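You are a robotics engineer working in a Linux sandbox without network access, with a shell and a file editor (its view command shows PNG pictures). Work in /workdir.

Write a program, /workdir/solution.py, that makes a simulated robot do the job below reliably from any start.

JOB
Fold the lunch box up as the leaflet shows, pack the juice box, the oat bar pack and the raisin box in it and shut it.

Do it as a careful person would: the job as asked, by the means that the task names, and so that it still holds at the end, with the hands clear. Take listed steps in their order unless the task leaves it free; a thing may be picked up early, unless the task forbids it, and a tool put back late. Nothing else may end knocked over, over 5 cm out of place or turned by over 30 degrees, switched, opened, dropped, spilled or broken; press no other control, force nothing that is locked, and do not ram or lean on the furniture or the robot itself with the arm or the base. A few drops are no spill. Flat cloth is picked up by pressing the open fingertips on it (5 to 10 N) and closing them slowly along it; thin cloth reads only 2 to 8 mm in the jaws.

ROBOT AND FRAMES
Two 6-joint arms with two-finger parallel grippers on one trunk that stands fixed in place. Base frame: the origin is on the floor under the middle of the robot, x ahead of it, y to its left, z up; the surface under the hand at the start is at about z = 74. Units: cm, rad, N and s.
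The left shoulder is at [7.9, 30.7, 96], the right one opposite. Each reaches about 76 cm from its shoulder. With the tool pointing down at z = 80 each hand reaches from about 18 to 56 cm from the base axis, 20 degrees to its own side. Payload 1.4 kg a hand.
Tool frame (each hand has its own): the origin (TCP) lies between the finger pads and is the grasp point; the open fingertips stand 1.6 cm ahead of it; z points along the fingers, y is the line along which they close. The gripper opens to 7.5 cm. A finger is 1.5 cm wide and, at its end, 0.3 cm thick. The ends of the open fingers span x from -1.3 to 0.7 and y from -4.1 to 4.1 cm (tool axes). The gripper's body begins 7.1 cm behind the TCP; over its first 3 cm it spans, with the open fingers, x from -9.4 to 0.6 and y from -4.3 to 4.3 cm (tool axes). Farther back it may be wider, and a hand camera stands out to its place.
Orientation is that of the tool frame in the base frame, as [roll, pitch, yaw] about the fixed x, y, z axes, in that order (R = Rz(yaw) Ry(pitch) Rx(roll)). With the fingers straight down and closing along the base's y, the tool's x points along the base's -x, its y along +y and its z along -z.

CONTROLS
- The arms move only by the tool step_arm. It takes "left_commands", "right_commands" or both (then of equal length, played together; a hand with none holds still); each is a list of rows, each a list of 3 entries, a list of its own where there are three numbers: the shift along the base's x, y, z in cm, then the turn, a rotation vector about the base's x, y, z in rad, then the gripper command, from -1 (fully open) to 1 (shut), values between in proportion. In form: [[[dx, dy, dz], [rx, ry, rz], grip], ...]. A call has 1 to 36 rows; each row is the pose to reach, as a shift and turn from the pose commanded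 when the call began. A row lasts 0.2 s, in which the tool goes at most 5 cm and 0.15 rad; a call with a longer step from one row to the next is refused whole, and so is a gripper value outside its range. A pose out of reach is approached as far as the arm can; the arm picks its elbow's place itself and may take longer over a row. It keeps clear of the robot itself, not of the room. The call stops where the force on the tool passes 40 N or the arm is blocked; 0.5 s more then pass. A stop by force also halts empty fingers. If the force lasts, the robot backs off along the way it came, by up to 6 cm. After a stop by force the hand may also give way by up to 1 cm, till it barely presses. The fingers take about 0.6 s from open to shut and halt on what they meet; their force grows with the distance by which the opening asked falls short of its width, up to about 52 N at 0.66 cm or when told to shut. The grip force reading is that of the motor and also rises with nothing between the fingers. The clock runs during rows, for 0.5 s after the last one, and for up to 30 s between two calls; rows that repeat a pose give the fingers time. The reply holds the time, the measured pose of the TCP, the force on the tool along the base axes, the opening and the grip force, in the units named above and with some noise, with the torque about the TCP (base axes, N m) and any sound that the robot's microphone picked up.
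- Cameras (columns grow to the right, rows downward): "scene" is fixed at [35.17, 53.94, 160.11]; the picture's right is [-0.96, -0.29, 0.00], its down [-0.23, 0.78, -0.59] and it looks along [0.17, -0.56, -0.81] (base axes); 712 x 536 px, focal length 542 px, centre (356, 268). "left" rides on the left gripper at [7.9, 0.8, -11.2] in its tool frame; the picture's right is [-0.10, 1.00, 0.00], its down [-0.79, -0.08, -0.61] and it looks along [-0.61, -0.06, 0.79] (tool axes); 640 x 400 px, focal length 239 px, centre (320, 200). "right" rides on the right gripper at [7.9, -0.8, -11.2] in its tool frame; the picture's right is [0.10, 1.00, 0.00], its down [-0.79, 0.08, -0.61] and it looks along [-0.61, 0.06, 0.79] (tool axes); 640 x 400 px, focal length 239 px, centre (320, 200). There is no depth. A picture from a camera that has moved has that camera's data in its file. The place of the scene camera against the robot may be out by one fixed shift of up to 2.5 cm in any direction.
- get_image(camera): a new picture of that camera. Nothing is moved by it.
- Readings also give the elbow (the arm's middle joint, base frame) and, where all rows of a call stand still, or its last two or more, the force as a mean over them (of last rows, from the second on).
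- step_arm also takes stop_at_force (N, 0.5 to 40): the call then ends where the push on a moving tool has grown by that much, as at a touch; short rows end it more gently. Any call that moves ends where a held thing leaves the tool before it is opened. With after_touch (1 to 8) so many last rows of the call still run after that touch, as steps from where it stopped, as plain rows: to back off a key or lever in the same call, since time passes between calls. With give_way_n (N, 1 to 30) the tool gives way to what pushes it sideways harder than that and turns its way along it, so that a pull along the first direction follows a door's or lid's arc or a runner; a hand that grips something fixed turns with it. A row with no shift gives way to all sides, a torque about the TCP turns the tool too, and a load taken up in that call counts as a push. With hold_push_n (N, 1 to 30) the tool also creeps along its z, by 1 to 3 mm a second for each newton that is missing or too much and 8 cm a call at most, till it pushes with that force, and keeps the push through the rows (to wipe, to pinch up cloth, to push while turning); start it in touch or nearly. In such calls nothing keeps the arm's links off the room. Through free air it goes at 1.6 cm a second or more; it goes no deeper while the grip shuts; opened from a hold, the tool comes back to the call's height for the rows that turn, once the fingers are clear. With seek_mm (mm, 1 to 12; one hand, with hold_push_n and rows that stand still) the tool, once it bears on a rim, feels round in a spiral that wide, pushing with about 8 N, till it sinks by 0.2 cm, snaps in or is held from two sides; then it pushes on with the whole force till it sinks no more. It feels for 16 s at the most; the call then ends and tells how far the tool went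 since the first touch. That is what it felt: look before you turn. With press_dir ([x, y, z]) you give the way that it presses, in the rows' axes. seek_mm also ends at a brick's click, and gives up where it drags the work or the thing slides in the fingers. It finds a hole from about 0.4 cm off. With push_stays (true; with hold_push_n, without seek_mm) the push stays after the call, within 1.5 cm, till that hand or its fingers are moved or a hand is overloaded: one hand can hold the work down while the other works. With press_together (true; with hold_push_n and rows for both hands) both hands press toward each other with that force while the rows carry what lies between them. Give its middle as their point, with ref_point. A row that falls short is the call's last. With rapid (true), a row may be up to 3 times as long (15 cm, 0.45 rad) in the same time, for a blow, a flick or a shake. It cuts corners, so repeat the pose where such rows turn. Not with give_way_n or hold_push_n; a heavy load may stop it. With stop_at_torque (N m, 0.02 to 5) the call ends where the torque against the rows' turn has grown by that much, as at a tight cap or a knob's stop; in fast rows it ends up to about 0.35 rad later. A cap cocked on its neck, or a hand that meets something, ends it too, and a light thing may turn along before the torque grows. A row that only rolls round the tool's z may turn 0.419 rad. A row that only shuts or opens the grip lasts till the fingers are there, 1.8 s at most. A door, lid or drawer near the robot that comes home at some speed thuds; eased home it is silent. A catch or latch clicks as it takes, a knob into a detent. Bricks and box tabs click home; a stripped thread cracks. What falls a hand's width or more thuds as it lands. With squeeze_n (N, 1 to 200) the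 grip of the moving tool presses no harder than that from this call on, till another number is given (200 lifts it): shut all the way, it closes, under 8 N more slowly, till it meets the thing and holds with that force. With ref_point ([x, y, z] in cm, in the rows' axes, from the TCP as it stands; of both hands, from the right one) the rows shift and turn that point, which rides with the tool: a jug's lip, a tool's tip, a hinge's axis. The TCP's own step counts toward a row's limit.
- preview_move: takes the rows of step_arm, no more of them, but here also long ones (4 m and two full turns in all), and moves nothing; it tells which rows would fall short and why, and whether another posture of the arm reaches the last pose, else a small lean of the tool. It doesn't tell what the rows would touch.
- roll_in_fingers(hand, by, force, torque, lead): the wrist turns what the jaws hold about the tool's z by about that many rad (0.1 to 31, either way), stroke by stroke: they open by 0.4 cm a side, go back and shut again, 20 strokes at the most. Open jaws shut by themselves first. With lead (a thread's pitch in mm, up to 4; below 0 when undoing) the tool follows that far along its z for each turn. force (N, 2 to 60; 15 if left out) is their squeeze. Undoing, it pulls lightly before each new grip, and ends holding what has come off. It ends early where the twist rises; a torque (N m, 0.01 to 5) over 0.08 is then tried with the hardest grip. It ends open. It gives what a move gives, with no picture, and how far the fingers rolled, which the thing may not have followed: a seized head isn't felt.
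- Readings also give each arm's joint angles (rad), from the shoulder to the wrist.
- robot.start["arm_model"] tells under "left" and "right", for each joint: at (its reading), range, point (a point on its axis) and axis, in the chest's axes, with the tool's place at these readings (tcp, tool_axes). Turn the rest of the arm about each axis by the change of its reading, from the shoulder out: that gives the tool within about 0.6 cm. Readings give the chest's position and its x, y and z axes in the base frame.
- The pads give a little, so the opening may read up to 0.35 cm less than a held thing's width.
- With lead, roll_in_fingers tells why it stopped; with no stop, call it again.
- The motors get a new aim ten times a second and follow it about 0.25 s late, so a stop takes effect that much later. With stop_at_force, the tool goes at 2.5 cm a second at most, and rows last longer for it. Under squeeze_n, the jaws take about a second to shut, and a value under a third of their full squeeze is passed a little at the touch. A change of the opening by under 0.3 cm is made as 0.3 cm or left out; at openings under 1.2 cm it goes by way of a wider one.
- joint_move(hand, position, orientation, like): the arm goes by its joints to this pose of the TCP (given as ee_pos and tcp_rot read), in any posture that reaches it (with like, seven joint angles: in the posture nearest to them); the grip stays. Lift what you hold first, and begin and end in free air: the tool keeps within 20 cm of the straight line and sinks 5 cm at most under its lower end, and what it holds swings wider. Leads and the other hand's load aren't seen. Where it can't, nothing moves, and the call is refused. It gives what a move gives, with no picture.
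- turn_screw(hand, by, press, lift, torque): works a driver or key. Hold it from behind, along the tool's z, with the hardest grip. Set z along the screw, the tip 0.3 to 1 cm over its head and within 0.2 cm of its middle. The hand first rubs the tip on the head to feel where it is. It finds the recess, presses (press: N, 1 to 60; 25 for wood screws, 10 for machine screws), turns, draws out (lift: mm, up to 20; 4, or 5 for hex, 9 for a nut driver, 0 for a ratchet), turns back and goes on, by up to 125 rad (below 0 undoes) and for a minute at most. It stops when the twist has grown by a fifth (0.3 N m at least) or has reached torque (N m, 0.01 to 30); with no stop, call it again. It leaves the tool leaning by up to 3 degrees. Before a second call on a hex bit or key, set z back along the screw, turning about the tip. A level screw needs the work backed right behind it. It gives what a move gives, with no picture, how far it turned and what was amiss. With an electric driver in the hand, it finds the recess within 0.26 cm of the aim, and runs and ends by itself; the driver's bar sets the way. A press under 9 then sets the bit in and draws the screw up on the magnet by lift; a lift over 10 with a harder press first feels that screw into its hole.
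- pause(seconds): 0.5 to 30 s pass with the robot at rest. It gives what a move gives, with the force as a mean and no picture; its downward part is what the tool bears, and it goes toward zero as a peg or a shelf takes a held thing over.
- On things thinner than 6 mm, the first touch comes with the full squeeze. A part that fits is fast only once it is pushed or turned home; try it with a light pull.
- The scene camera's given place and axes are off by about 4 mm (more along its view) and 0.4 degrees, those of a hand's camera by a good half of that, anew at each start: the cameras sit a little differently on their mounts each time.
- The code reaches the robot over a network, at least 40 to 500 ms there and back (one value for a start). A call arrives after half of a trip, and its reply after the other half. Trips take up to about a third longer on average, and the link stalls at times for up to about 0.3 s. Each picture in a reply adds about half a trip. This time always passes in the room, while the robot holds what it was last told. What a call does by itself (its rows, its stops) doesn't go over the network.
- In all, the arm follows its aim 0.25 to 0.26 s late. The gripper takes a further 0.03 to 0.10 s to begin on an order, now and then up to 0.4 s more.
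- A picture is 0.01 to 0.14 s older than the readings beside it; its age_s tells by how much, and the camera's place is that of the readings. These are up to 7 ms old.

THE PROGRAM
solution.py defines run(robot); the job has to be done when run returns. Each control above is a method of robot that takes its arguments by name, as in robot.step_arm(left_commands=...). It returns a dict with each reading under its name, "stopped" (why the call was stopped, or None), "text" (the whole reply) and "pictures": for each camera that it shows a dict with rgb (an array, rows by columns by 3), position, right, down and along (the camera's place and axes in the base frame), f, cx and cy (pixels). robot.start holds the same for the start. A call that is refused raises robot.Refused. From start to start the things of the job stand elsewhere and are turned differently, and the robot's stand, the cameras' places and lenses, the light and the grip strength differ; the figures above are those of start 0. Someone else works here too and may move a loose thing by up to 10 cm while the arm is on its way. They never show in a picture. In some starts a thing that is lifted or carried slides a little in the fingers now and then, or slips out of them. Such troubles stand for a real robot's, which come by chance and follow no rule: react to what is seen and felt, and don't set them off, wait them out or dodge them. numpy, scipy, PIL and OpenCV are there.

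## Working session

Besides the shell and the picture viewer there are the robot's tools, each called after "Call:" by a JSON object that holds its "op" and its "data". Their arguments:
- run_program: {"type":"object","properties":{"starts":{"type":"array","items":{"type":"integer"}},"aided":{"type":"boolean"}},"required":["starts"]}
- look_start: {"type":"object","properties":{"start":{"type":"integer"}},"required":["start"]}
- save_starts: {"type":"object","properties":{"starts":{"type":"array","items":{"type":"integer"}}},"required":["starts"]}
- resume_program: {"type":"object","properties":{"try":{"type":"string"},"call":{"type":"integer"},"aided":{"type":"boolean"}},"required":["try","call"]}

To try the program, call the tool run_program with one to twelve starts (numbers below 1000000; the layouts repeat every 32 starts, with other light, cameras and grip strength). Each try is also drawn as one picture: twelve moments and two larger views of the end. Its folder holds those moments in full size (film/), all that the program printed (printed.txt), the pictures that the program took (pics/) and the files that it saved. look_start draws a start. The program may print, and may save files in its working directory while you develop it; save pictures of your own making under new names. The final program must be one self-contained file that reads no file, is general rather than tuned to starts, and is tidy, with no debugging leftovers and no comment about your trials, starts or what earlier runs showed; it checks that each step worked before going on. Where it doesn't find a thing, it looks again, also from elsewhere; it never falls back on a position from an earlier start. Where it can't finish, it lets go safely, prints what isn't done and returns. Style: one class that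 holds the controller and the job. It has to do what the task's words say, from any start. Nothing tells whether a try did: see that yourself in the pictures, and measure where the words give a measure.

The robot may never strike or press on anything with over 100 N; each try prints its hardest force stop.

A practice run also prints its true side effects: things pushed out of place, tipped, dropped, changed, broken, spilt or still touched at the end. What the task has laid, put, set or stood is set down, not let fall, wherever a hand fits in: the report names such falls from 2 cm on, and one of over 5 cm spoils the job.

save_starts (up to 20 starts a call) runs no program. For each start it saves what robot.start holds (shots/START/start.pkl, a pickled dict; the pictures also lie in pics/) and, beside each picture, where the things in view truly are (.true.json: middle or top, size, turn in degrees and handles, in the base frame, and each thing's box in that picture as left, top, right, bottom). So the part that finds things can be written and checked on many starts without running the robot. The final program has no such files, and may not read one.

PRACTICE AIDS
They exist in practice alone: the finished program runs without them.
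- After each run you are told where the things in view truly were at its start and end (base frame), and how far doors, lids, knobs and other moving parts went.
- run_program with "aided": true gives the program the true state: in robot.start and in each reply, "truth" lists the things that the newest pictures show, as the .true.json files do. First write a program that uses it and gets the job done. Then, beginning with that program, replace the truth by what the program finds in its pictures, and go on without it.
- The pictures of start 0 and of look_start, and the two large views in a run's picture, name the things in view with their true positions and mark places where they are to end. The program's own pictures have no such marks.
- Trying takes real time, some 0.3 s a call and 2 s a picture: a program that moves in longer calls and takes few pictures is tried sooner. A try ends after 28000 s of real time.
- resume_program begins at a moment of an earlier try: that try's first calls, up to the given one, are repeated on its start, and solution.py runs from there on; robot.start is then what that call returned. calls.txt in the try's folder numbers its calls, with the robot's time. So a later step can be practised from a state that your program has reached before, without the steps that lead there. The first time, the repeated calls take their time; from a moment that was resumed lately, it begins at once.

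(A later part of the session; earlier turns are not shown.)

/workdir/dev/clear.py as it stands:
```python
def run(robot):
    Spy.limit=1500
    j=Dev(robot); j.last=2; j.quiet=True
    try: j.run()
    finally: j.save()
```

View /tmp/m1.png

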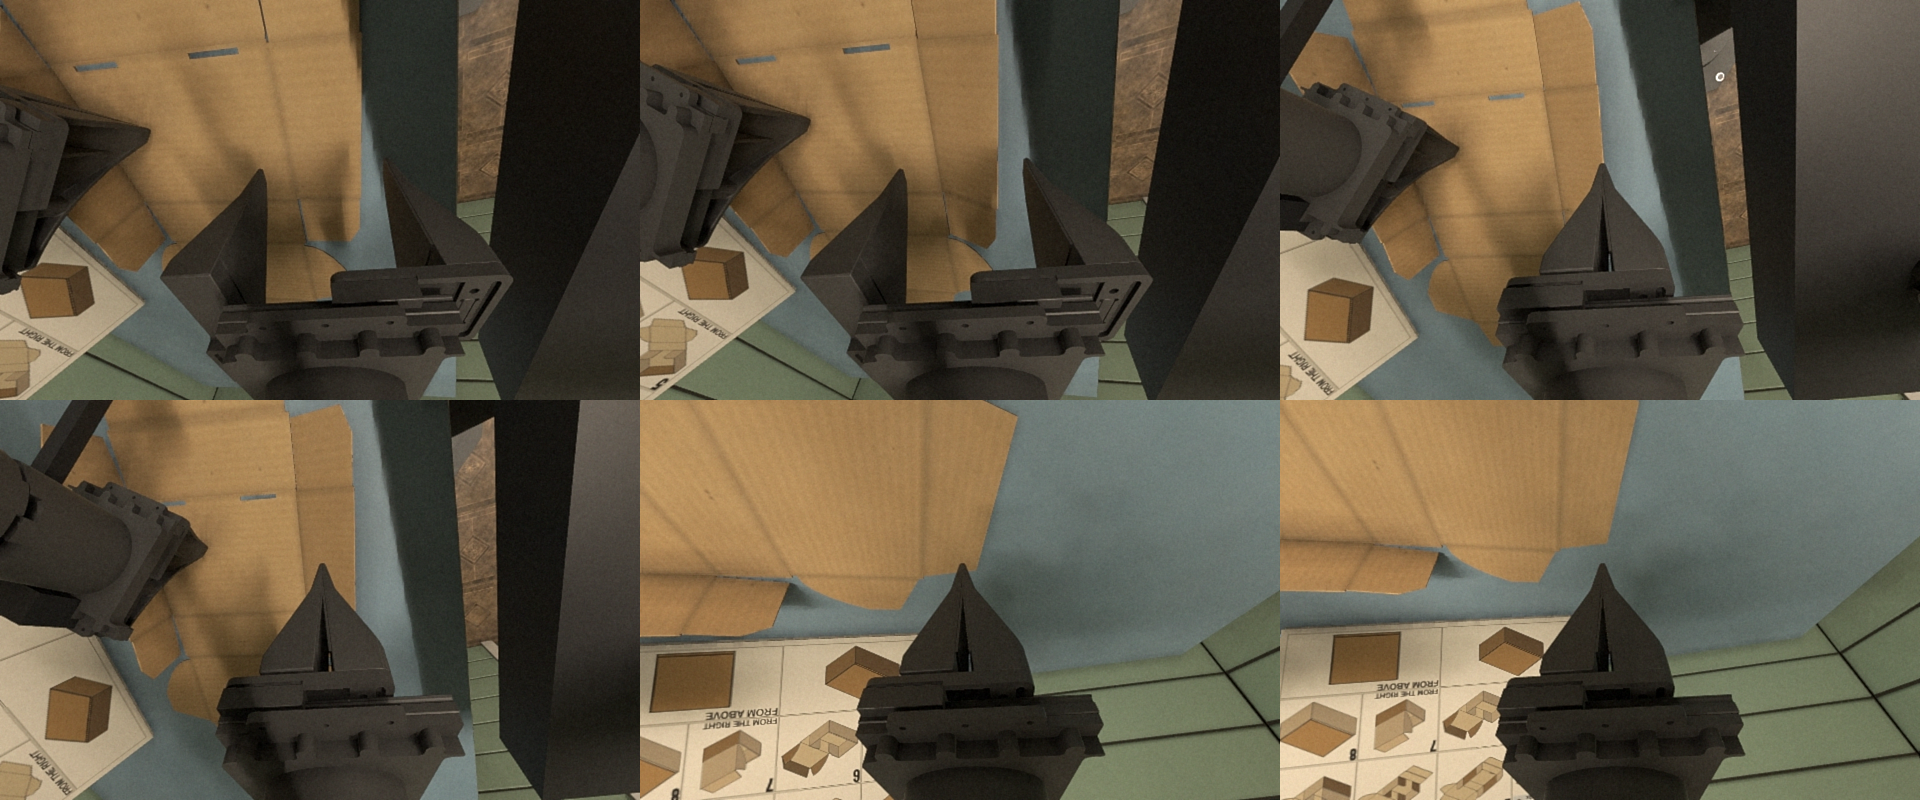

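View /tmp/m2.png

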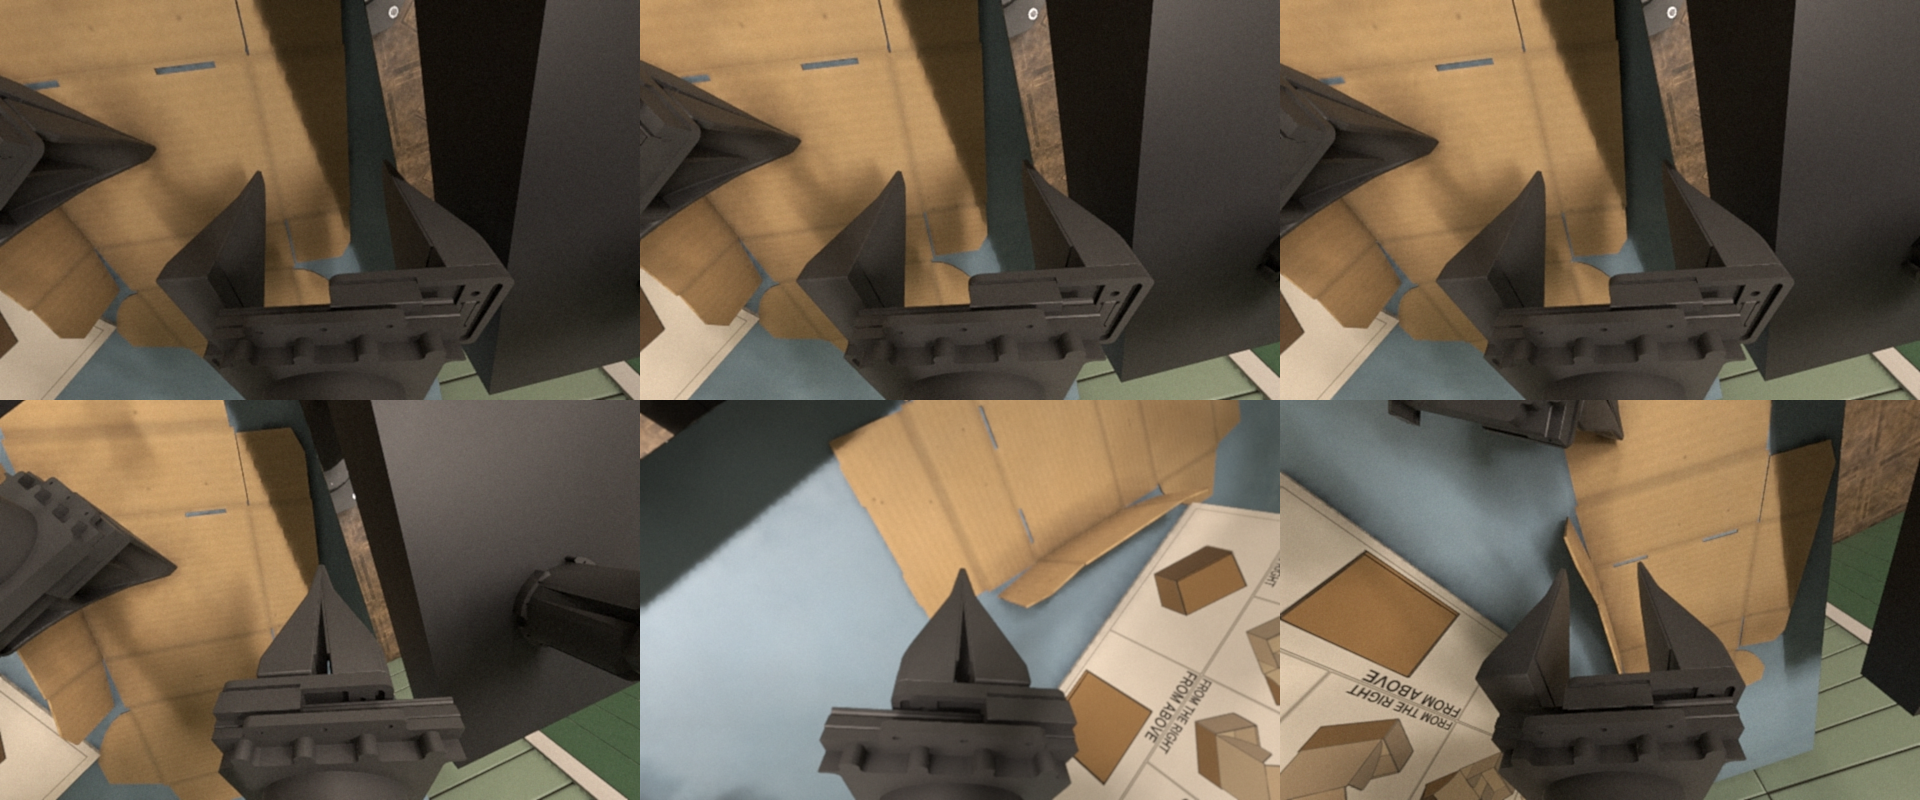

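```bash
cd /workdir && cp -r src src_bak_105 && cat dev/clear.py && cat mk && sed 's/j.last=2/j.last=4/' dev/clear.py > dev/sides.py && cat dev/sides.py && ./mk sides && grep -h " crease " runs/102_*/trace.txt | head -24
```

```text
def run(robot):
    Spy.limit=1500
    j=Dev(robot); j.last=2; j.quiet=True
    try: j.run()
    finally: j.save()
#!/bin/bash
# mk name: solution.py = src parts + dev hooks + dev/name.py ; mk final: without hooks
cd /workdir
if [ "$1" = final ]; then cat src/[a-y]_*.py > solution.py; else cat src/[a-x]_*.py src/z_dev.py dev/$1.py | sed 's/^    if x @ prior @ x > 45:/    fit_box.debug = (edges(x)[0][keep], matched, matched | missing)\n&/' > solution.py; fi
python3 -m py_compile solution.py
def run(robot):
    Spy.limit=1500
    j=Dev(robot); j.last=4; j.quiet=True
    try: j.run()
    finally: j.save()
110 283 crease l 6 aim [15.1 -1.5  7.4] push [0. 0. 0.] err [-0.3  0.1 -0. ] F [5.2, -0.8, -0.4] w 0.0
111 284 crease l 2 aim [15.1 -1.5  2.4] push [0. 0. 0.] err [-0.5  0.1  0.2] F [-5.9, 1.0, 0.4] w 0.0
112 290 crease l 27 aim [ 4.6 -1.5  2.1] push [-2.3  0.5 -4.4] err [ 0.  -0.2  0.5] F [2.5, -0.2, 5.0] w 0.0
114 310 crease l 19 aim [13.  -1.5 10.9] push [0. 0. 0.] err [-0.1 -0.2 -0. ] F [1.6, 1.0, -1.1] w 0.0
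136 377 crease l 6 aim [-15.1  -1.5   7.5] push [0. 0. 0.] err [-0.2 -0.  -0. ] F [0.1, -0.1, -1.9] w 0.0
137 378 crease l 2 aim [-15.1  -1.5   2.5] push [0. 0. 0.] err [-0.3  0.  -0.1] F [-0.2, -1.2, 1.8] w 0.0
138 384 crease l 27 aim [-4.6 -1.5  2.1] push [ 2.3 -0.6 -4.4] err [-0.3  0.   0.4] F [-3.9, 2.1, 7.4] w 0.0
140 404 crease l 19 aim [-13.   -1.5  10.9] push [0. 0. 0.] err [-0.1 -0.1  0. ] F [0.0, -0.2, -0.7] w 0.0
293 845 crease l 7 aim [14.1 21.4  7.1] push [0. 0. 0.] err [-0.2  0.  -0.1] F [-4.2, 0.8, -0.3] w 0.0
294 846 crease l 2 aim [14.1 21.4  2.1] push [0. 0. 0.] err [-0.   0.2  0.1] F [-2.0, 0.2, 0.1] w 0.0
295 852 crease l 27 aim [ 4.7 21.4  1.5] push [-0.9  0.1 -2. ] err [-0.3  0.  -0.3] F [4.4, -0.1, 0.1] w 0.0
297 857 crease l 15 aim [12.  21.4 10.6] push [0. 0. 0.] err [-0.1 -0.2 -0. ] F [-1.3, 0.3, -1.3] w 0.0
319 921 crease l 6 aim [-14.2  22.    7. ] push [0. 0. 0.] err [-0.2 -0.   0. ] F [-0.4, 0.0, -0.4] w 0.0
320 922 crease l 2 aim [-14.2  22.    2. ] push [0. 0. 0.] err [-0.   0.1  0.1] F [-0.5, 0.1, 1.7] w 0.0
321 929 crease l 27 aim [-4.7 22.   1.5] push [ 0.8 -0.1 -2. ] err [ 0.   0.1 -0.3] F [-1.4, 0.2, 1.6] w 0.0
323 934 crease l 15 aim [-12.   22.   10.6] push [0. 0. 0.] err [ 0. -0.  0.] F [0.2, -0.5, -0.6] w 0.0
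345 998 crease l 6 aim [-2.  31.6  7.1] push [0. 0. 0.] err [ 0.1 -0.2 -0.1] F [-1.8, -0.1, 0.1] w 0.0
346 999 crease l 2 aim [-2.  31.6  2.1] push [0. 0. 0.] err [ 0.1 -0.1 -0.2] F [0.4, 0.3, 0.8] w 0.0
347 1003 crease l 18 aim [-2.  23.8  3.4] push [-0.3 -1.9 -1.1] err [-0.1 -0.3 -0.2] F [1.1, 1.9, -0.6] w 0.0
349 1008 crease l 13 aim [-2.  31.2  9.1] push [0. 0. 0.] err [-0.2  0.  -0.2] F [0.0, 0.0, -1.2] w 0.0
122 321 crease l 6 aim [15.2 -1.5  7.3] push [0. 0. 0.] err [0.  0.  0.1] F [-2.4, -0.5, 0.1] w 0.0
123 322 crease l 2 aim [15.2 -1.5  2.3] push [0. 0. 0.] err [-0.   0.1 -0.1] F [0.4, -0.7, 0.9] w 0.0
124 328 crease l 27 aim [ 4.6 -1.5  2.1] push [-2.2  0.7 -4.4] err [ 0.3 -0.1  0.5] F [4.0, -0.5, 5.2] w 0.0
126 348 crease l 19 aim [13.  -1.5 10.9] push [0. 0. 0.] err [-0.  -0.2 -0.1] F [0.7, 0.8, -0.2] w 0.0
```

Call:
{"op": "run_program", "data": {"starts": [1046,1054,1078,1086], "aided": true}}

```text
start 1046: the program ran to its end; ended at 406 s after 134 calls; force stops 0; side effects: none; picture: runs/106_start1046/film.png
truly, at the start (base frame, cm): lunch box middle [38.9, 14.1, 74.1], turned 13.0 degrees; juice box middle [52.2, -18.5, 75.5], turned -35.0 degrees; lunch box inside top [38.9, 14.2, 74.2], turned 13.0 degrees; oat bar pack middle [36.4, -24.3, 74.9], turned -127.0 degrees; raisin box middle [22.9, -16.9, 75.0], turned 37.0 degrees; lunch box left side middle [27.5, 11.4, 74.1], turned to -0.0 degrees (shut 90.0, open 0.0); lunch box left back ear middle [25.4, 20.6, 74.1], turned to 0.0 degrees (shut 90.0, open 0.0); lunch box left front ear middle [29.6, 2.3, 74.1], turned to -0.0 degrees (shut 90.0, open 0.0); lunch box back wall middle [36.7, 23.6, 74.1], turned to -0.0 degrees (shut 90.0, open 0.0); lunch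 box front wall middle [41.1, 4.5, 74.1], turned to -0.0 degrees (shut 90.0, open 0.0); lunch box wall top middle [41.9, 1.2, 74.1], turned to -0.0 degrees (shut 90.0, open 0.0); lunch box left lid wing middle [24.2, 30.8, 74.1], turned to 0.0 degrees (shut 90.0, open 0.0); lunch box inner wall middle [42.6, -2.0, 74.1], turned to -0.0 degrees (shut 90.0, open 0.0); lunch box right side middle [50.3, 16.7, 74.1], turned to -0.0 degrees (shut 90.0, open 0.0); lunch box lid middle [34.6, 32.8, 74.1], turned to 0.0 degrees (shut 90.0, open 0.0); lunch box right back ear middle [48.2, 25.8, 74.1], turned to 0.0 degrees (shut 90.0, open 0.0)
truly, at the end (base frame, cm): lunch box middle [38.1, 15.8, 74.1], turned -13.0 degrees; juice box middle [36.6, -29.7, 75.5], turned 89.0 degrees; lunch box inside top [38.2, 15.9, 74.2], turned -13.0 degrees; oat bar pack middle [29.6, -29.8, 74.9], turned -90.0 degrees; raisin box middle [44.7, -29.9, 75.0], turned 89.0 degrees; lunch box left lid wing middle [32.2, 37.2, 74.1], turned to 0.1 degrees (shut 90.0, open 0.0); lunch box left back ear middle [31.1, 26.9, 77.2], turned to -13.5 degrees (shut 90.0, open 0.0); lunch box lid middle [42.4, 34.6, 74.1], turned to -0.0 degrees (shut 90.0, open 0.0); lunch box lid flap middle [44.4, 43.4, 74.1], turned to 0.0 degrees (shut 90.0, open 0.0); lunch box left side middle [29.7, 17.7, 77.2], turned to 89.9 degrees (shut 90.0, open 0.0); lunch box back wall middle [40.3, 25.3, 74.1], turned to 0.0 degrees (shut 90.0, open 0.0); lunch box right back ear middle [49.2, 22.9, 77.2], turned to -8.9 degrees (shut 90.0, open 0.0); lunch box right lid wing middle [52.8, 32.6, 74.1], turned to 0.1 degrees (shut 90.0, open 0.0); lunch box left front ear middle [27.0, 8.7, 77.2], turned to -13.5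 degrees (shut 90.0, open 0.0); lunch box right side middle [46.7, 13.8, 77.2], turned to 87.6 degrees (shut 90.0, open 0.0); lunch box front wall middle [36.0, 6.2, 74.1], turned to 0.0 degrees (shut 90.0, open 0.0)
truly, parts that move: lunch box left side turns from 90 (shut) to 0 (open) degrees: -0 at the start, -0 to 150.6 on the way, 89.9 at the end; lunch box left back ear turns from 90 (shut) to 0 (open) degrees: 0 at the start, -28.4 to 0.1 on the way, -13.5 at the end; lunch box left front ear turns from 90 (shut) to 0 (open) degrees: -0 at the start, -28.5 to -0 on the way, -13.5 at the end; lunch box back wall turns from 90 (shut) to 0 (open) degrees: -0 at the start, -0 to 0.1 on the way, 0 at the end; lunch box front wall turns from 90 (shut) to 0 (open) degrees: -0 at the start, -0 to -0 on the way, 0 at the end; lunch box wall top turns from 90 (shut) to 0 (open) degrees: -0 at the start, -0.1 to -0 on the way, -0.1 at the end; lunch box left lid wing turns from 90 (shut) to 0 (open) degrees: 0 at the start, 0 to 0.1 on the way, 0.1 at the end; lunch box inner wall turns from 90 (shut) to 0 (open) degrees: -0 at the start, -0 to 0.1 on the way, 0 at the end

start 1054: the program ran to its end; ended at 471 s after 164 calls; force stops 0; side effects: none; picture: runs/106_start1054/film.png
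truly, at the start (base frame, cm): lunch box middle [33.7, 10.5, 74.1], turned 7.0 degrees; juice box middle [57.3, -16.0, 75.5], turned 112.0 degrees; lunch box inside top [33.7, 10.6, 74.2], turned 7.0 degrees; oat bar pack middle [36.5, -17.1, 74.9], turned -93.0 degrees; raisin box middle [48.0, -19.6, 75.0], turned 1.0 degrees; lunch box left side middle [22.1, 9.0, 74.1], turned to -0.0 degrees (shut 90.0, open 0.0); lunch box left front ear middle [23.3, -0.3, 74.1], turned to -0.0 degrees (shut 90.0, open 0.0); lunch box front wall middle [34.9, 0.7, 74.1], turned to -0.0 degrees (shut 90.0, open 0.0); lunch box wall top middle [35.3, -2.6, 74.1], turned to -0.0 degrees (shut 90.0, open 0.0); lunch box inner wall middle [35.7, -5.8, 74.1], turned to -0.0 degrees (shut 90.0, open 0.0); lunch box left back ear middle [20.9, 18.4, 74.1], turned to 0.0 degrees (shut 90.0, open 0.0); lunch box back wall middle [32.4, 20.2, 74.1], turned to -0.0 degrees (shut 90.0, open 0.0); lunch box right side middle [45.3, 12.0, 74.1], turned to -0.0 degrees (shut 90.0, open 0.0); lunch box right front ear middle [46.4, 2.6, 74.1], turned to -0.0 degrees (shut 90.0, open 0.0); lunch box right back ear middle [44.1, 21.3, 74.1], turned to 0.0 degrees (shut 90.0, open 0.0); lunch box left lid wing middle [20.7, 28.6, 74.1], turned to 0.0 degrees (shut 90.0, open 0.0)
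truly, at the end (base frame, cm): lunch box middle [34.5, 19.6, 74.1], turned -15.0 degrees; juice box middle [43.8, -29.6, 75.5], turned -89.0 degrees; lunch box inside top [34.5, 19.7, 74.2], turned -15.0 degrees; oat bar pack middle [37.0, -29.3, 74.9], turned -90.0 degrees; raisin box middle [30.1, -29.0, 75.0], turned 90.0 degrees; lunch box left lid wing middle [29.2, 41.2, 74.1], turned to 0.0 degrees (shut 90.0, open 0.0); lunch box left back ear middle [25.6, 31.6, 74.1], turned to 0.3 degrees (shut 90.0, open 0.0); lunch box lid middle [39.4, 38.2, 74.1], turned to -0.0 degrees (shut 90.0, open 0.0); lunch box lid flap middle [41.6, 46.9, 74.1], turned to 0.0 degrees (shut 90.0, open 0.0); lunch box back wall middle [37.0, 29.1, 74.1], turned to 0.0 degrees (shut 90.0, open 0.0); lunch box left side middle [23.2, 22.5, 74.1], turned to 0.0 degrees (shut 90.0, open 0.0); lunch box right back ear middle [45.8, 26.3, 77.1], turned to -9.9 degrees (shut 90.0, open 0.0); lunch box right lid wing middle [49.7, 35.9, 74.1], turned to 0.3 degrees (shut 90.0, open 0.0); lunch box right side middle [43.0, 17.4, 77.2], turned to 87.2 degrees (shut 90.0, open 0.0); lunch box left front ear middle [20.8, 13.4, 74.1], turned to 0.2 degrees (shut 90.0, open 0.0); lunch box front wall middle [32.0, 10.1, 74.1], turned to 0.0 degrees (shut 90.0, open 0.0)
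truly, parts that move: lunch box left side turns from 90 (shut) to 0 (open) degrees: -0 at the start, -0.1 to 0.1 on the way, 0 at the end; lunch box left front ear turns from 90 (shut) to 0 (open) degrees: -0 at the start, -0 to 0.2 on the way, 0.2 at the end; lunch box front wall turns from 90 (shut) to 0 (open) degrees: -0 at the start, -0.3 to -0 on the way, 0 at the end; lunch box wall top turns from 90 (shut) to 0 (open) degrees: -0 at the start, -0.1 to -0 on the way, -0 at the end; lunch box inner wall turns from 90 (shut) to 0 (open) degrees: -0 at the start, -0 to 0.2 on the way, 0 at the end; lunch box left back ear turns from 90 (shut) to 0 (open) degrees: 0 at the start, 0 to 0.4 on the way, 0.3 at the end; lunch box back wall turns from 90 (shut) to 0 (open) degrees: -0 at the start, -0 to 0.1 on the way, 0 at the end; lunch box right side turns from 90 (shut) to 0 (open) degrees: -0 at the start, -0 to 147.7 on the way, 87.2 at the end

start 1078: the program ran to its end; ended at 453 s after 151 calls; force stops 0; side effects: none; picture: runs/106_start1078/film.png
truly, at the start (base frame, cm): lunch box middle [38.9, 14.1, 74.1], turned 13.0 degrees; juice box middle [52.2, -18.5, 75.5], turned -35.0 degrees; lunch box inside top [38.9, 14.2, 74.2], turned 13.0 degrees; oat bar pack middle [36.4, -24.3, 74.9], turned -127.0 degrees; raisin box middle [22.9, -16.9, 75.0], turned 37.0 degrees; lunch box left side middle [27.5, 11.4, 74.1], turned to -0.0 degrees (shut 90.0, open 0.0); lunch box left front ear middle [29.6, 2.3, 74.1], turned to -0.0 degrees (shut 90.0, open 0.0); lunch box left back ear middle [25.4, 20.6, 74.1], turned to 0.0 degrees (shut 90.0, open 0.0); lunch box front wall middle [41.1, 4.5, 74.1], turned to -0.0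 degrees (shut 90.0, open 0.0); lunch box back wall middle [36.7, 23.6, 74.1], turned to -0.0 degrees (shut 90.0, open 0.0); lunch box wall top middle [41.9, 1.2, 74.1], turned to -0.0 degrees (shut 90.0, open 0.0); lunch box inner wall middle [42.6, -2.0, 74.1], turned to -0.0 degrees (shut 90.0, open 0.0); lunch box left lid wing middle [24.2, 30.8, 74.1], turned to 0.0 degrees (shut 90.0, open 0.0); lunch box lid middle [34.6, 32.8, 74.1], turned to 0.0 degrees (shut 90.0, open 0.0); lunch box right side middle [50.3, 16.7, 74.1], turned to -0.0 degrees (shut 90.0, open 0.0); lunch box right front ear middle [52.4, 7.5, 74.1], turned to -0.0 degrees (shut 90.0, open 0.0)
truly, at the end (base frame, cm): lunch box middle [38.8, 15.6, 74.1], turned -12.0 degrees; juice box middle [36.6, -29.5, 75.5], turned 90.0 degrees; lunch box inside top [38.9, 15.7, 74.2], turned -12.0 degrees; oat bar pack middle [29.8, -29.6, 74.9], turned -90.0 degrees; raisin box middle [45.0, -29.7, 75.0], turned 90.0 degrees; lunch box left lid wing middle [32.7, 37.1, 74.1], turned to 0.0 degrees (shut 90.0, open 0.0); lunch box lid middle [42.9, 34.5, 74.1], turned to -0.0 degrees (shut 90.0, open 0.0); lunch box lid flap middle [44.8, 43.3, 74.1], turned to 0.0 degrees (shut 90.0, open 0.0); lunch box left side middle [30.4, 17.5, 77.2], turned to 90.2 degrees (shut 90.0, open 0.0); lunch box back wall middle [40.9, 25.2, 74.1], turned to 0.0 degrees (shut 90.0, open 0.0); lunch box right back ear middle [49.9, 22.8, 77.1], turned to -10.8 degrees (shut 90.0, open 0.0); lunch box right lid wing middle [53.3, 32.6, 74.1], turned to 0.1 degrees (shut 90.0, open 0.0); lunch box left front ear middle [27.7, 8.5, 77.2], turned to -15.3 degrees (shut 90.0, open 0.0); lunch box right side middle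 [47.4, 13.8, 77.2], turned to 87.7 degrees (shut 90.0, open 0.0); lunch box front wall middle [36.7, 6.0, 74.1], turned to 0.1 degrees (shut 90.0, open 0.0)
truly, parts that move: lunch box left side turns from 90 (shut) to 0 (open) degrees: -0 at the start, -0 to 151.2 on the way, 90.2 at the end; lunch box left front ear turns from 90 (shut) to 0 (open) degrees: -0 at the start, -31.6 to 0.3 on the way, -15.3 at the end; lunch box left back ear turns from 90 (shut) to 0 (open) degrees: 0 at the start, -31.5 to 0.5 on the way, -15.2 at the end; lunch box front wall turns from 90 (shut) to 0 (open) degrees: -0 at the start, -0 to 0.4 on the way, 0.1 at the end; lunch box back wall turns from 90 (shut) to 0 (open) degrees: -0 at the start, -0 to 0.1 on the way, 0 at the end; lunch box wall top turns from 90 (shut) to 0 (open) degrees: -0 at the start, -0.1 to -0 on the way, -0.1 at the end; lunch box inner wall turns from 90 (shut) to 0 (open) degrees: -0 at the start, -0 to 0.1 on the way, -0 at the end; lunch box left lid wing turns from 90 (shut) to 0 (open) degrees: 0 at the start, 0 to 0.1 on the way, 0 at the end

start 1086: the program ran to its end; ended at 415 s after 134 calls; force stops 0; side effects: none; picture: runs/106_start1086/film.png
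truly, at the start (base frame, cm): lunch box middle [33.7, 10.5, 74.1], turned 7.0 degrees; juice box middle [57.3, -16.0, 75.5], turned 112.0 degrees; lunch box inside top [33.7, 10.6, 74.2], turned 7.0 degrees; oat bar pack middle [36.5, -17.1, 74.9], turned -93.0 degrees; raisin box middle [48.0, -19.6, 75.0], turned 1.0 degrees; lunch box left front ear middle [23.3, -0.3, 74.1], turned to -0.0 degrees (shut 90.0, open 0.0); lunch box left side middle [22.1, 9.0, 74.1], turned to -0.0 degrees (shut 90.0, open 0.0); lunch box inner wall middle [35.7, -5.8, 74.1], turned to -0.0 degrees (shut 90.0, open 0.0); lunch box front wall middle [34.9, 0.7, 74.1], turned to -0.0 degrees (shut 90.0, open 0.0); lunch box wall top middle [35.3, -2.6, 74.1], turned to -0.0 degrees (shut 90.0, open 0.0); lunch box left back ear middle [20.9, 18.4, 74.1], turned to 0.0 degrees (shut 90.0, open 0.0); lunch box back wall middle [32.4, 20.2, 74.1], turned to -0.0 degrees (shut 90.0, open 0.0); lunch box right front ear middle [46.4, 2.6, 74.1], turned to -0.0 degrees (shut 90.0, open 0.0); lunch box right side middle [45.3, 12.0, 74.1], turned to -0.0 degrees (shut 90.0, open 0.0); lunch box right back ear middle [44.1, 21.3, 74.1], turned to 0.0 degrees (shut 90.0, open 0.0); lunch box left lid wing middle [20.7, 28.6, 74.1], turned to 0.0 degrees (shut 90.0, open 0.0)
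truly, at the end (base frame, cm): lunch box middle [36.4, 20.5, 74.1], turned -13.0 degrees; juice box middle [43.8, -29.2, 75.5], turned -90.0 degrees; lunch box inside top [36.4, 20.6, 74.2], turned -13.0 degrees; oat bar pack middle [37.0, -29.0, 74.9], turned -90.0 degrees; raisin box middle [29.9, -29.0, 75.0], turned 90.0 degrees; lunch box left back ear middle [29.2, 31.7, 77.2], turned to -20.3 degrees (shut 90.0, open 0.0); lunch box left lid wing middle [30.6, 42.0, 74.1], turned to 0.0 degrees (shut 90.0, open 0.0); lunch box lid middle [40.8, 39.2, 74.1], turned to -0.0 degrees (shut 90.0, open 0.0); lunch box left side middle [28.1, 22.5, 77.2], turned to 91.3 degrees (shut 90.0, open 0.0); lunch box back wall middle [38.6, 30.0, 74.1], turned to 0.0 degrees (shut 90.0, open 0.0); lunch box lid flap middle [42.9, 48.0, 74.1], turned to 0.0 degrees (shut 90.0, open 0.0); lunch box right back ear middle [47.6, 27.4, 77.1], turned to -9.9 degrees (shut 90.0, open 0.0); lunch box right lid wing middle [51.2, 37.1, 74.1], turned to 0.3 degrees (shut 90.0, open 0.0); lunch box left front ear middle [24.9, 13.7, 77.2], turned to -20.3 degrees (shut 90.0, open 0.0); lunch box right side middle [44.9, 18.4, 77.2], turned to 87.0 degrees (shut 90.0, open 0.0); lunch box front wall middle [34.1, 10.9, 74.1], turned to 0.0 degrees (shut 90.0, open 0.0)
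truly, parts that move: lunch box left front ear turns from 90 (shut) to 0 (open) degrees: -0 at the start, -40.5 to -0 on the way, -20.3 at the end; lunch box left side turns from 90 (shut) to 0 (open) degrees: -0 at the start, -0 to 153.1 on the way, 91.3 at the end; lunch box inner wall turns from 90 (shut) to 0 (open) degrees: -0 at the start, -0 to 0.2 on the way, 0 at the end; lunch box front wall turns from 90 (shut) to 0 (open) degrees: -0 at the start, -0.3 to 0.1 on the way, 0 at the end; lunch box wall top turns from 90 (shut) to 0 (open) degrees: -0 at the start, -0.1 to -0 on the way, -0 at the end; lunch box left back ear turns from 90 (shut) to 0 (open) degrees: 0 at the start, -40.4 to 0 on the way, -20.3 at the end; lunch box back wall turns from 90 (shut) to 0 (open) degrees: -0 at the start, -0 to 0.1 on the way, 0 at the end; lunch box right front ear turns from 90 (shut) to 0 (open) degrees: -0 at the start, -23.3 to -0 on the way, -9.9 at the end
```

```bash
cd /workdir && for r in 1046 1054 1078 1086; do echo == $r; cat runs/106_start$r/log.txt | cut -c1-200; done; grep -E " (crease|stroke|catch_edge) " runs/106_start1054/trace.txt | tail -32
```

```text
== 1046
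== 0 finding the blank call 0 t 0 real 0 cpu 1
 edge 17.5 end -51.0 foot [89. 89. 87. 71. 61. 62. 63. 64. 66. 79.] {'j': (array([ 53., -18., 144.,   2.]), np.float64(0.1)), 'o': (array([  37.,  -24., -126.,    1.]), np.float64(0.0)), 'r': (array([
== 1 making room call 25 t 68 real 93 cpu 14
 sight 27 o [ 36.3 -24.3  54.    0.9] miss 0.10 (36.4 -24.3 74.9 yaw -127.0 t0)
 sight 29 o [ 36.5 -24.4  53.5   0.9] miss 0.12 (36.4 -24.3 74.9 yaw -127.0 t0)
 sight 37 o [ 29.5 -29.9  90.4   0.9] miss 0.09 (29.6 -29.8 74.9 yaw -90.0 t0)
 sight 39 j [ 52.3 -18.5 144.9   1.5] miss 0.12 (52.2 -18.5 75.5 yaw -35.0 t0)
 sight 41 j [ 52.3 -18.6 -34.3   1.5] miss 0.13 (52.2 -18.5 75.5 yaw -35.0 t0)
 sight 49 j [ 36.5 -29.8  89.1   1.5] miss 0.14 (36.6 -29.7 75.5 yaw 89.0 t0)
 sight 51 r [ 23.  -16.8  37.7   1. ] miss 0.20 (22.9 -16.9 75.0 yaw 37.0 t0)
 sight 53 r [ 23.  -16.8  38.2   1. ] miss 0.21 (22.9 -16.9 75.0 yaw 37.0 t0)
 sight 61 r [ 44.7 -30.1  89.    1. ] miss 0.15 (44.7 -29.9 75.0 yaw 89.0 t0)
== 2 the far side call 61 t 166 real 193 cpu 19
  slip 7.5 60
== 3 the near side call 108 t 310 real 376 cpu 40
   pin room 2.9
  slip 7.5 36
  slip 7.5 60
The lunch box is folded, packed and shut.
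== 1054
   ! 0 {'head pan, tilt': [-0.051, 1.08]}
== 0 finding the blank call 0 t 0 real 0 cpu 1
   ! 1 {'head pan, tilt': [-0.051, 1.08]}
   ! 3 {'head pan, tilt': [-0.051, 1.08]}
   ! 5 {'head pan, tilt': [-0.051, 1.08]}
   ! 7 {'head pan, tilt': [-0.051, 1.08]}
   ! 9 {'head pan, tilt': [-0.051, 1.08]}
   ! 11 {'head pan, tilt': [-0.051, 1.08]}
   ! 13 {'head pan, tilt': [-0.051, 1.08]}
   ! 14 {'head pan, tilt': [-0.051, 1.08]}
   ! 16 {'head pan, tilt': [-0.051, 1.08]}
   ! 18 {'head pan, tilt': [-0.051, 1.08]}
   ! 20 {'head pan, tilt': [-0.051, 1.08]}
   ! 22 {'head pan, tilt': [-0.051, 1.08]}
   ! 24 {'head pan, tilt': [-0.051, 1.08]}
 edge 17.5 end -47.0 foot [89. 89. 89. 52. 52. 52. 51. 52. 52. 85.] {'o': (array([ 36., -18.,  86.,   1.]), np.float64(0.1)), 'r': (array([ 48., -20.,   1.,   1.]), np.float64(0.2)), 'j': (array([ 57.
== 1 making room call 25 t 63 real 90 cpu 14
   ! 26 {'head pan, tilt': [-0.051, 1.08]}
 sight 27 r [ 47.7 -20.1   0.2   1. ] miss 0.21 (48.0 -19.6 75.0 yaw 1.0 t0)
   ! 28 {'head pan, tilt': [-0.051, 1.08]}
 sight 29 r [ 47.8 -19.9   0.7   1. ] miss 0.23 (48.0 -19.6 75.0 yaw 1.0 t0)
   ! 30 {'head pan, tilt': [-0.051, 1.08]}
   ! 31 {'head pan, tilt': [-0.051, 1.08]}
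   ! 32 {'head pan, tilt': [-0.051, 1.08]}
   ! 33 {'head pan, tilt': [-0.051, 1.08]}
   ! 34 {'head pan, tilt': [-0.051, 1.08]}
   ! 35 {'head pan, tilt': [-0.051, 1.08]}
   ! 36 {'head pan, tilt': [-0.051, 1.08]}
 sight 37 r [ 29.7 -29.7  88.8   1. ] miss 0.21 (30.1 -29.0 75.0 yaw 90.0 t0)
   ! 38 {'head pan, tilt': [-0.051, 1.08]}
 sight 39 o [ 36.2 -17.7  86.7   0.9] miss 0.14 (36.5 -17.1 74.9 yaw -93.0 t0)
   ! 40 {'head pan, tilt': [-0.051, 1.08]}
 sight 41 o [ 36.4 -17.7  86.1   0.9] miss 0.18 (36.5 -17.1 74.9 yaw -93.0 t0)
   ! 42 {'head pan, tilt': [-0.051, 1.08]}
   ! 43 {'head pan, tilt': [-0.051, 1.08]}
   ! 44 {'head pan, tilt': [-0.051, 1.08]}
   ! 45 {'head pan, tilt': [-0.051, 1.08]}
   ! 46 {'head pan, tilt': [-0.051, 1.08]}
   ! 47 {'head pan, tilt': [-0.051, 1.08]}
   ! 48 {'head pan, tilt': [-0.051, 1.08]}
 sight 49 o [ 36.5 -30.   89.9   0.9] miss 0.14 (37.0 -29.3 74.9 yaw -90.0 t0)
   ! 50 {'head pan, tilt': [-0.051, 1.08]}
 sight 51 j [ 57.  -16.3 111.4   1.5] miss 0.17 (57.3 -16.0 75.5 yaw 112.0 t0)
   ! 52 {'head pan, tilt': [-0.051, 1.08]}
 sight 53 j [ 57.5 -16.2 111.4   1.5] miss 0.19 (57.3 -16.0 75.5 yaw 112.0 t0)
   ! 54 {'head pan, tilt': [-0.051, 1.08]}
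   ! 55 {'head pan, tilt': [-0.051, 1.08]}
   ! 56 {'head pan, tilt': [-0.051, 1.08]}
   ! 57 {'head pan, tilt': [-0.051, 1.08]}
   ! 58 {'head pan, tilt': [-0.051, 1.08]}
   ! 59 {'head pan, tilt': [-0.051, 1.08]}
   ! 60 {'head pan, tilt': [-0.051, 1.08]}
 sight 61 j [ 43.4 -30.2  91.2   1.5] miss 0.20 (43.8 -29.6 75.5 yaw -89.0 t0)
== 2 the far side call 61 t 166 real 197 cpu 19
   ! 62 {'head pan, tilt': [-0.051, 1.08]}
   ! 63 {'head pan, tilt': [-0.051, 1.08]}
   ! 65 {'head pan, tilt': [-0.051, 1.08]}
   ! 66 {'head pan, tilt': [-0.051, 1.08]}
   ! 67 {'head pan, tilt': [-0.051, 1.08]}
   ! 68 {'head pan, tilt': [-0.051, 1.08]}
   ! 69 {'head pan, tilt': [-0.051, 1.08]}
   ! 72 {'head pan, tilt': [-0.051, 1.08]}
   ! 73 {'head pan, tilt': [-0.051, 1.08]}
   ! 75 {'head pan, tilt': [-0.051, 1.08]}
   ! 76 {'head pan, tilt': [-0.051, 1.08]}
   ! 77 {'head pan, tilt': [-0.051, 1.08]}
   ! 78 {'head pan, tilt': [-0.051, 1.08]}
   ! 79 {'head pan, tilt': [-0.051, 1.08]}
   pin room 2.0
   ! 82 {'head pan, tilt': [-0.051, 1.08]}
   ! 83 {'head pan, tilt': [-0.051, 1.08]}
   ! 85 {'head pan, tilt': [-0.051, 1.08]}
   ! 86 {'head pan, tilt': [-0.051, 1.08]}
   ! 87 {'head pan, tilt': [-0.051, 1.08]}
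   ! 88 {'head pan, tilt': [-0.051, 1.08]}
   ! 90 {'head pan, tilt': [-0.051, 1.08]}
   ! 91 {'head pan, tilt': [-0.051, 1.08]}
   ! 92 {'head pan, tilt': [-0.051, 1.08]}
   ! 93 {'head pan, tilt': [-0.051, 1.08]}
   ! 94 {'head pan, tilt': [-0.051, 1.08]}
   ! 95 {'head pan, tilt': [-0.051, 1.08]}
   ! 96 {'head pan, tilt': [-0.051, 1.08]}
   ! 97 {'head pan, tilt': [-0.051, 1.08]}
  slip 7.5 60
   ! 98 {'head pan, tilt': [-0.051, 1.08]}
   ! 100 {'head pan, tilt': [-0.051, 1.08]}
   ! 101 {'head pan, tilt': [-0.051, 1.08]}
   ! 102 {'head pan, tilt': [-0.051, 1.08]}
   ! 103 {'head pan, tilt': [-0.051, 1.08]}
   ! 104 {'head pan, tilt': [-0.051, 1.08]}
   ! 106 {'head pan, tilt': [-0.051, 1.08]}
   ! 107 {'head pan, tilt': [-0.051, 1.08]}
   ! 108 {'head pan, tilt': [-0.051, 1.08]}
== 3 the near side call 108 t 303 real 383 cpu 41
   ! 109 {'head pan, tilt': [-0.051, 1.08]}
   ! 111 {'head pan, tilt': [-0.051, 1.08]}
   ! 112 {'head pan, tilt': [-0.051, 1.08]}
   ! 113 {'head pan, tilt': [-0.051, 1.08]}
   ! 114 {'head pan, tilt': [-0.051, 1.08]}
   ! 115 {'head pan, tilt': [-0.051, 1.08]}
   pin room 2.6
   ! 118 {'head pan, tilt': [-0.051, 1.08]}
   ! 119 {'head pan, tilt': [-0.051, 1.08]}
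   ! 121 {'head pan, tilt': [-0.051, 1.08]}
   ! 122 {'head pan, tilt': [-0.051, 1.08]}
   ! 123 {'head pan, tilt': [-0.051, 1.08]}
   ! 124 {'head pan, tilt': [-0.051, 1.08]}
   ! 126 {'head pan, tilt': [-0.051, 1.08]}
   ! 127 {'head pan, tilt': [-0.051, 1.08]}
   ! 128 {'head pan, tilt': [-0.051, 1.08]}
   ! 129 {'head pan, tilt': [-0.051, 1.08]}
  slip 7.5 36
   ! 130 {'head pan, tilt': [-0.051, 1.08]}
   ! 131 {'head pan, tilt': [-0.051, 1.08]}
   ! 132 {'head pan, tilt': [-0.051, 1.08]}
   ! 133 {'head pan, tilt': [-0.051, 1.08]}
  slip 7.5 60
   ! 134 {'head pan, tilt': [-0.051, 1.08]}
   ! 136 {'head pan, tilt': [-0.051, 1.08]}
   ! 137 {'head pan, tilt': [-0.051, 1.08]}
   ! 138 {'head pan, tilt': [-0.051, 1.08]}
   ! 139 {'head pan, tilt': [-0.051, 1.08]}
  slip 8.5 36
   ! 140 {'head pan, tilt': [-0.051, 1.08]}
   ! 141 {'head pan, tilt': [-0.051, 1.08]}
   ! 142 {'head pan, tilt': [-0.051, 1.08]}
   ! 143 {'head pan, tilt': [-0.051, 1.08]}
  slip 8.5 60
   ! 144 {'head pan, tilt': [-0.051, 1.08]}
   ! 146 {'head pan, tilt': [-0.051, 1.08]}
   ! 147 {'head pan, tilt': [-0.051, 1.08]}
   ! 148 {'head pan, tilt': [-0.051, 1.08]}
   ! 149 {'head pan, tilt': [-0.051, 1.08]}
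  slip 7 36
   ! 150 {'head pan, tilt': [-0.051, 1.08]}
   ! 151 {'head pan, tilt': [-0.051, 1.08]}
   ! 152 {'head pan, tilt': [-0.051, 1.08]}
   ! 153 {'head pan, tilt': [-0.051, 1.08]}
  slip 7 60
   ! 154 {'head pan, tilt': [-0.051, 1.08]}
   ! 156 {'head pan, tilt': [-0.051, 1.08]}
   ! 157 {'head pan, tilt': [-0.051, 1.08]}
   ! 158 {'head pan, tilt': [-0.051, 1.08]}
   ! 159 {'head pan, tilt': [-0.051, 1.08]}
   ! 160 {'head pan, tilt': [-0.051, 1.08]}
   ! 162 {'head pan, tilt': [-0.051, 1.08]}
   ! 163 {'head pan, tilt': [-0.051, 1.08]}
   ! 164 {'head pan, tilt': [-0.051, 1.08]}
The lunch box is folded, packed and shut.
== 1078
== 0 finding the blank call 0 t 0 real 1 cpu 1
 edge 17.5 end -51.0 foot [89. 89. 89. 73. 60. 62. 63. 65. 66. 89.] {'j': (array([ 52., -18., 144.,   2.]), np.float64(0.1)), 'o': (array([  37.,  -24., -130.,    1.]), np.float64(0.1)), 'r': (array([
== 1 making room call 25 t 69 real 94 cpu 14
 sight 27 o [ 36.2 -24.5  53.7   0.9] miss 0.10 (36.4 -24.3 74.9 yaw -127.0 t0)
 sight 29 o [ 36.4 -24.6  53.3   0.9] miss 0.12 (36.4 -24.3 74.9 yaw -127.0 t0)
 sight 37 o [ 29.6 -29.8  90.3   0.9] miss 0.09 (29.8 -29.6 74.9 yaw -90.0 t0)
 sight 39 j [ 52.2 -18.7 144.8   1.5] miss 0.11 (52.2 -18.5 75.5 yaw -35.0 t0)
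 sight 41 j [ 52.3 -18.7 -34.9   1.5] miss 0.13 (52.2 -18.5 75.5 yaw -35.0 t0)
 sight 49 j [ 36.5 -29.7  89.3   1.5] miss 0.14 (36.6 -29.5 75.5 yaw 90.0 t0)
 sight 51 r [ 23.  -16.9  37.3   1. ] miss 0.20 (22.9 -16.9 75.0 yaw 37.0 t0)
 sight 53 r [ 22.9 -17.   38.    1. ] miss 0.21 (22.9 -16.9 75.0 yaw 37.0 t0)
Trouble with putting the raisin box aside: the raisin box is not in the jaws
 sight 66 r [ 31.1 -14.2  37.5   1. ] miss 0.18 (31.1 -14.1 75.0 yaw 37.0 t0)
 sight 68 r [ 31.2 -14.3  37.6   1. ] miss 0.17 (31.1 -14.1 75.0 yaw 37.0 t0)
 sight 70 r [ 31.3 -14.2  37.5   1. ] miss 0.16 (31.1 -14.1 75.0 yaw 37.0 t0)
 sight 78 r [ 45.  -29.9  89.1   1. ] miss 0.17 (45.0 -29.7 75.0 yaw 90.0 t0)
== 2 the far side call 78 t 216 real 246 cpu 25
  slip 7.5 60
== 3 the near side call 115 t 337 real 401 cpu 42
   pin room 2.7
  slip 7.5 60
The lunch box is folded, packed and shut.
== 1086
== 0 finding the blank call 0 t 0 real 1 cpu 2
 edge 17.5 end -47.0 foot [86. 85. 85. 53. 52. 52. 52. 52. 87. 84.] {'j': (array([ 57., -17., -67.,   2.]), np.float64(0.3)), 'o': (array([ 36., -18.,  86.,   1.]), np.float64(0.1)), 'r': (array([ 48.
== 1 making room call 25 t 68 real 92 cpu 14
 sight 27 r [ 47.6 -20.3 179.9   1. ] miss 0.18 (48.0 -19.6 75.0 yaw 1.0 t0)
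 sight 29 r [  47.6  -20.1 -179.1    1. ] miss 0.22 (48.0 -19.6 75.0 yaw 1.0 t0)
 sight 37 r [ 29.5 -29.8  89.7   1. ] miss 0.16 (29.9 -29.0 75.0 yaw 90.0 t0)
 sight 39 o [ 36.2 -17.9  86.7   0.9] miss 0.14 (36.5 -17.1 74.9 yaw -93.0 t0)
 sight 41 o [ 36.4 -18.   86.2   0.9] miss 0.18 (36.5 -17.1 74.9 yaw -93.0 t0)
 sight 49 o [ 36.4 -29.9  90.1   0.9] miss 0.13 (37.0 -29.0 74.9 yaw -90.0 t0)
 sight 51 j [ 56.9 -16.6 110.5   1.5] miss 0.18 (57.3 -16.0 75.5 yaw 112.0 t0)
 sight 53 j [ 57.4 -16.2 111.6   1.5] miss 0.19 (57.3 -16.0 75.5 yaw 112.0 t0)
 sight 61 j [ 43.3 -30.   90.2   1.5] miss 0.18 (43.8 -29.2 75.5 yaw -90.0 t0)
== 2 the far side call 61 t 176 real 198 cpu 18
   pin room 2.3
  slip 7.5 60
== 3 the near side call 98 t 299 real 354 cpu 35
   pin room 2.6
  slip 7.5 36
  slip 7.5 60
The lunch box is folded, packed and shut.
124 342 catch_edge l 18 aim [-15.8   0.    4.9] push [0. 0. 0.] err [ 0.1 -0.   0. ] F [0.6, 1.1, 0.5] w 7.51
126 346 stroke l 8 aim [-15.8  -0.    0.9] push [0. 0. 0.] err [ 0.  -0.   0.2] F [-0.1, 1.2, 4.0] w 7.47
127 349 stroke l 12 aim [-14.5  -0.   -0.1] push [ 7.2 -1.9 -3. ] err [ 7.3 -1.3  0.6] F [2.8, 1.5, -2.3] w 7.51
128 354 stroke l 21 aim [-13.4  -0.    3.4] push [ 5.9 -1.6 -4.4] err [ 5.5 -0.9  0.7] F [1.9, 0.9, -0.7] w 7.51
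129 355 stroke l 5 aim [-15.8  -0.    3.5] push [0. 0. 0.] err [-0. -0.  0.] F [-1.4, 0.5, 1.9] w 7.51
130 358 stroke l 9 aim [-15.8  -0.    0.9] push [0. 0. 0.] err [0.1 0.  0.2] F [-0.4, 0.5, 4.4] w 7.47
131 361 stroke l 12 aim [-14.5  -0.   -0.1] push [ 7.2 -1.9 -3. ] err [ 2.3 -0.5  0.3] F [-3.6, 2.6, 8.2] w 7.51
132 366 stroke l 20 aim [-11.6  -0.    5. ] push [ 1.8 -0.5 -1.2] err [ 1.5  0.  -0. ] F [-1.5, -1.2, -0.6] w 4.81
133 367 stroke l 4 aim [-15.8  -0.    3.5] push [0. 0. 0.] err [-0.  0.  0.] F [-0.5, 0.9, 0.0] w 7.47
134 368 catch_edge l 3 aim [-15.8  -0.    5.9] push [0. 0. 0.] err [ 0.1 -0.   0. ] F [0.5, 0.9, -0.6] w 7.47
136 374 stroke l 10 aim [-15.8  -0.    0.9] push [0. 0. 0.] err [0.  0.  0.2] F [-1.1, 0.7, 7.7] w 7.47
137 377 stroke l 12 aim [-14.5  -0.   -0.1] push [ 8.2 -2.2 -3. ] err [ 8.4 -1.4  0.8] F [-1.1, -0.7, -2.2] w 7.47
138 382 stroke l 21 aim [-13.4   0.    3.4] push [ 6.6 -1.8 -5. ] err [ 6.2 -1.   0.9] F [1.0, 0.0, -0.3] w 7.47
139 384 stroke l 5 aim [-15.8   0.    3.5] push [0. 0. 0.] err [-0.1  0.  -0. ] F [0.0, 0.7, -0.8] w 7.47
140 386 stroke l 9 aim [-15.8  -0.    0.9] push [0. 0. 0.] err [0.  0.  0.2] F [-1.1, 0.6, 4.0] w 7.47
141 389 stroke l 12 aim [-14.5  -0.   -0.1] push [ 8.2 -2.2 -3. ] err [ 3.2 -0.6  0.3] F [-3.8, 1.7, 6.5] w 7.51
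142 394 stroke l 20 aim [-11.6  -0.    5. ] push [ 2.3 -0.6 -2.1] err [ 1.9  0.1 -0.1] F [-1.4, -1.2, 0.4] w 4.77
143 396 stroke l 4 aim [-15.8   0.    3.5] push [0. 0. 0.] err [-0.  0.  0.] F [-2.0, 1.3, 0.3] w 7.47
144 397 catch_edge l 3 aim [-15.8  -0.    5.9] push [0. 0. 0.] err [0.1 0.  0. ] F [0.8, 0.3, -0.4] w 7.47
146 403 stroke l 10 aim [-15.8   0.    0.9] push [0. 0. 0.] err [0.  0.  0.2] F [-1.4, 0.9, 6.3] w 7.44
147 406 stroke l 11 aim [-14.5   0.   -0.1] push [ 6.8 -1.8 -3. ] err [ 1.  -0.1  0.2] F [-6.0, 2.2, 8.9] w 7.51
148 411 stroke l 21 aim [-13.4   0.    3.4] push [ 5.5 -1.5 -4.1] err [ 5.2 -0.8  0.6] F [0.6, -0.3, -0.9] w 7.47
149 412 stroke l 5 aim [-15.8  -0.    3.5] push [0. 0. 0.] err [-0.  0. -0.] F [-1.2, -1.0, -0.2] w 7.47
150 415 stroke l 9 aim [-15.8   0.    0.9] push [0. 0. 0.] err [0.1 0.  0.2] F [-1.1, 1.4, 6.0] w 7.44
151 418 stroke l 11 aim [-14.5   0.   -0.1] push [ 6.8 -1.8 -3. ] err [ 1.4 -0.2  0.3] F [-7.6, 0.6, 6.1] w 7.47
152 422 stroke l 20 aim [-11.6  -0.    5. ] push [ 1.6 -0.4 -0.8] err [ 1.3  0.  -0. ] F [-1.9, -0.2, 0.3] w 4.77
153 424 stroke l 4 aim [-15.8  -0.    3.5] push [0. 0. 0.] err [ 0.   0.1 -0. ] F [-0.2, -0.6, 2.2] w 7.51
154 425 catch_edge l 3 aim [-15.8   0.    5.9] push [0. 0. 0.] err [ 0.1  0.1 -0. ] F [0.4, 0.1, -0.3] w 7.51
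156 431 crease l 8 aim [-14.9  -1.5   7.8] push [0. 0. 0.] err [0.1 0.  0. ] F [-2.4, -1.3, 1.8] w 0.0
157 432 crease l 2 aim [-14.9  -1.5   2.8] push [0. 0. 0.] err [-0.  -0.  -0.1] F [-1.3, 0.9, 2.2] w 0.0
158 438 crease l 24 aim [-4.6 -1.5  2.1] push [ 2.3 -0.6 -4.4] err [ 1.8  0.3 -0.4] F [-3.2, 0.5, 1.4] w 0.0
160 458 crease l 19 aim [-13.   -1.5  10.9] push [0. 0. 0.] err [0. 0. 0.] F [-0.5, -0.8, 0.2] w 0.0
```

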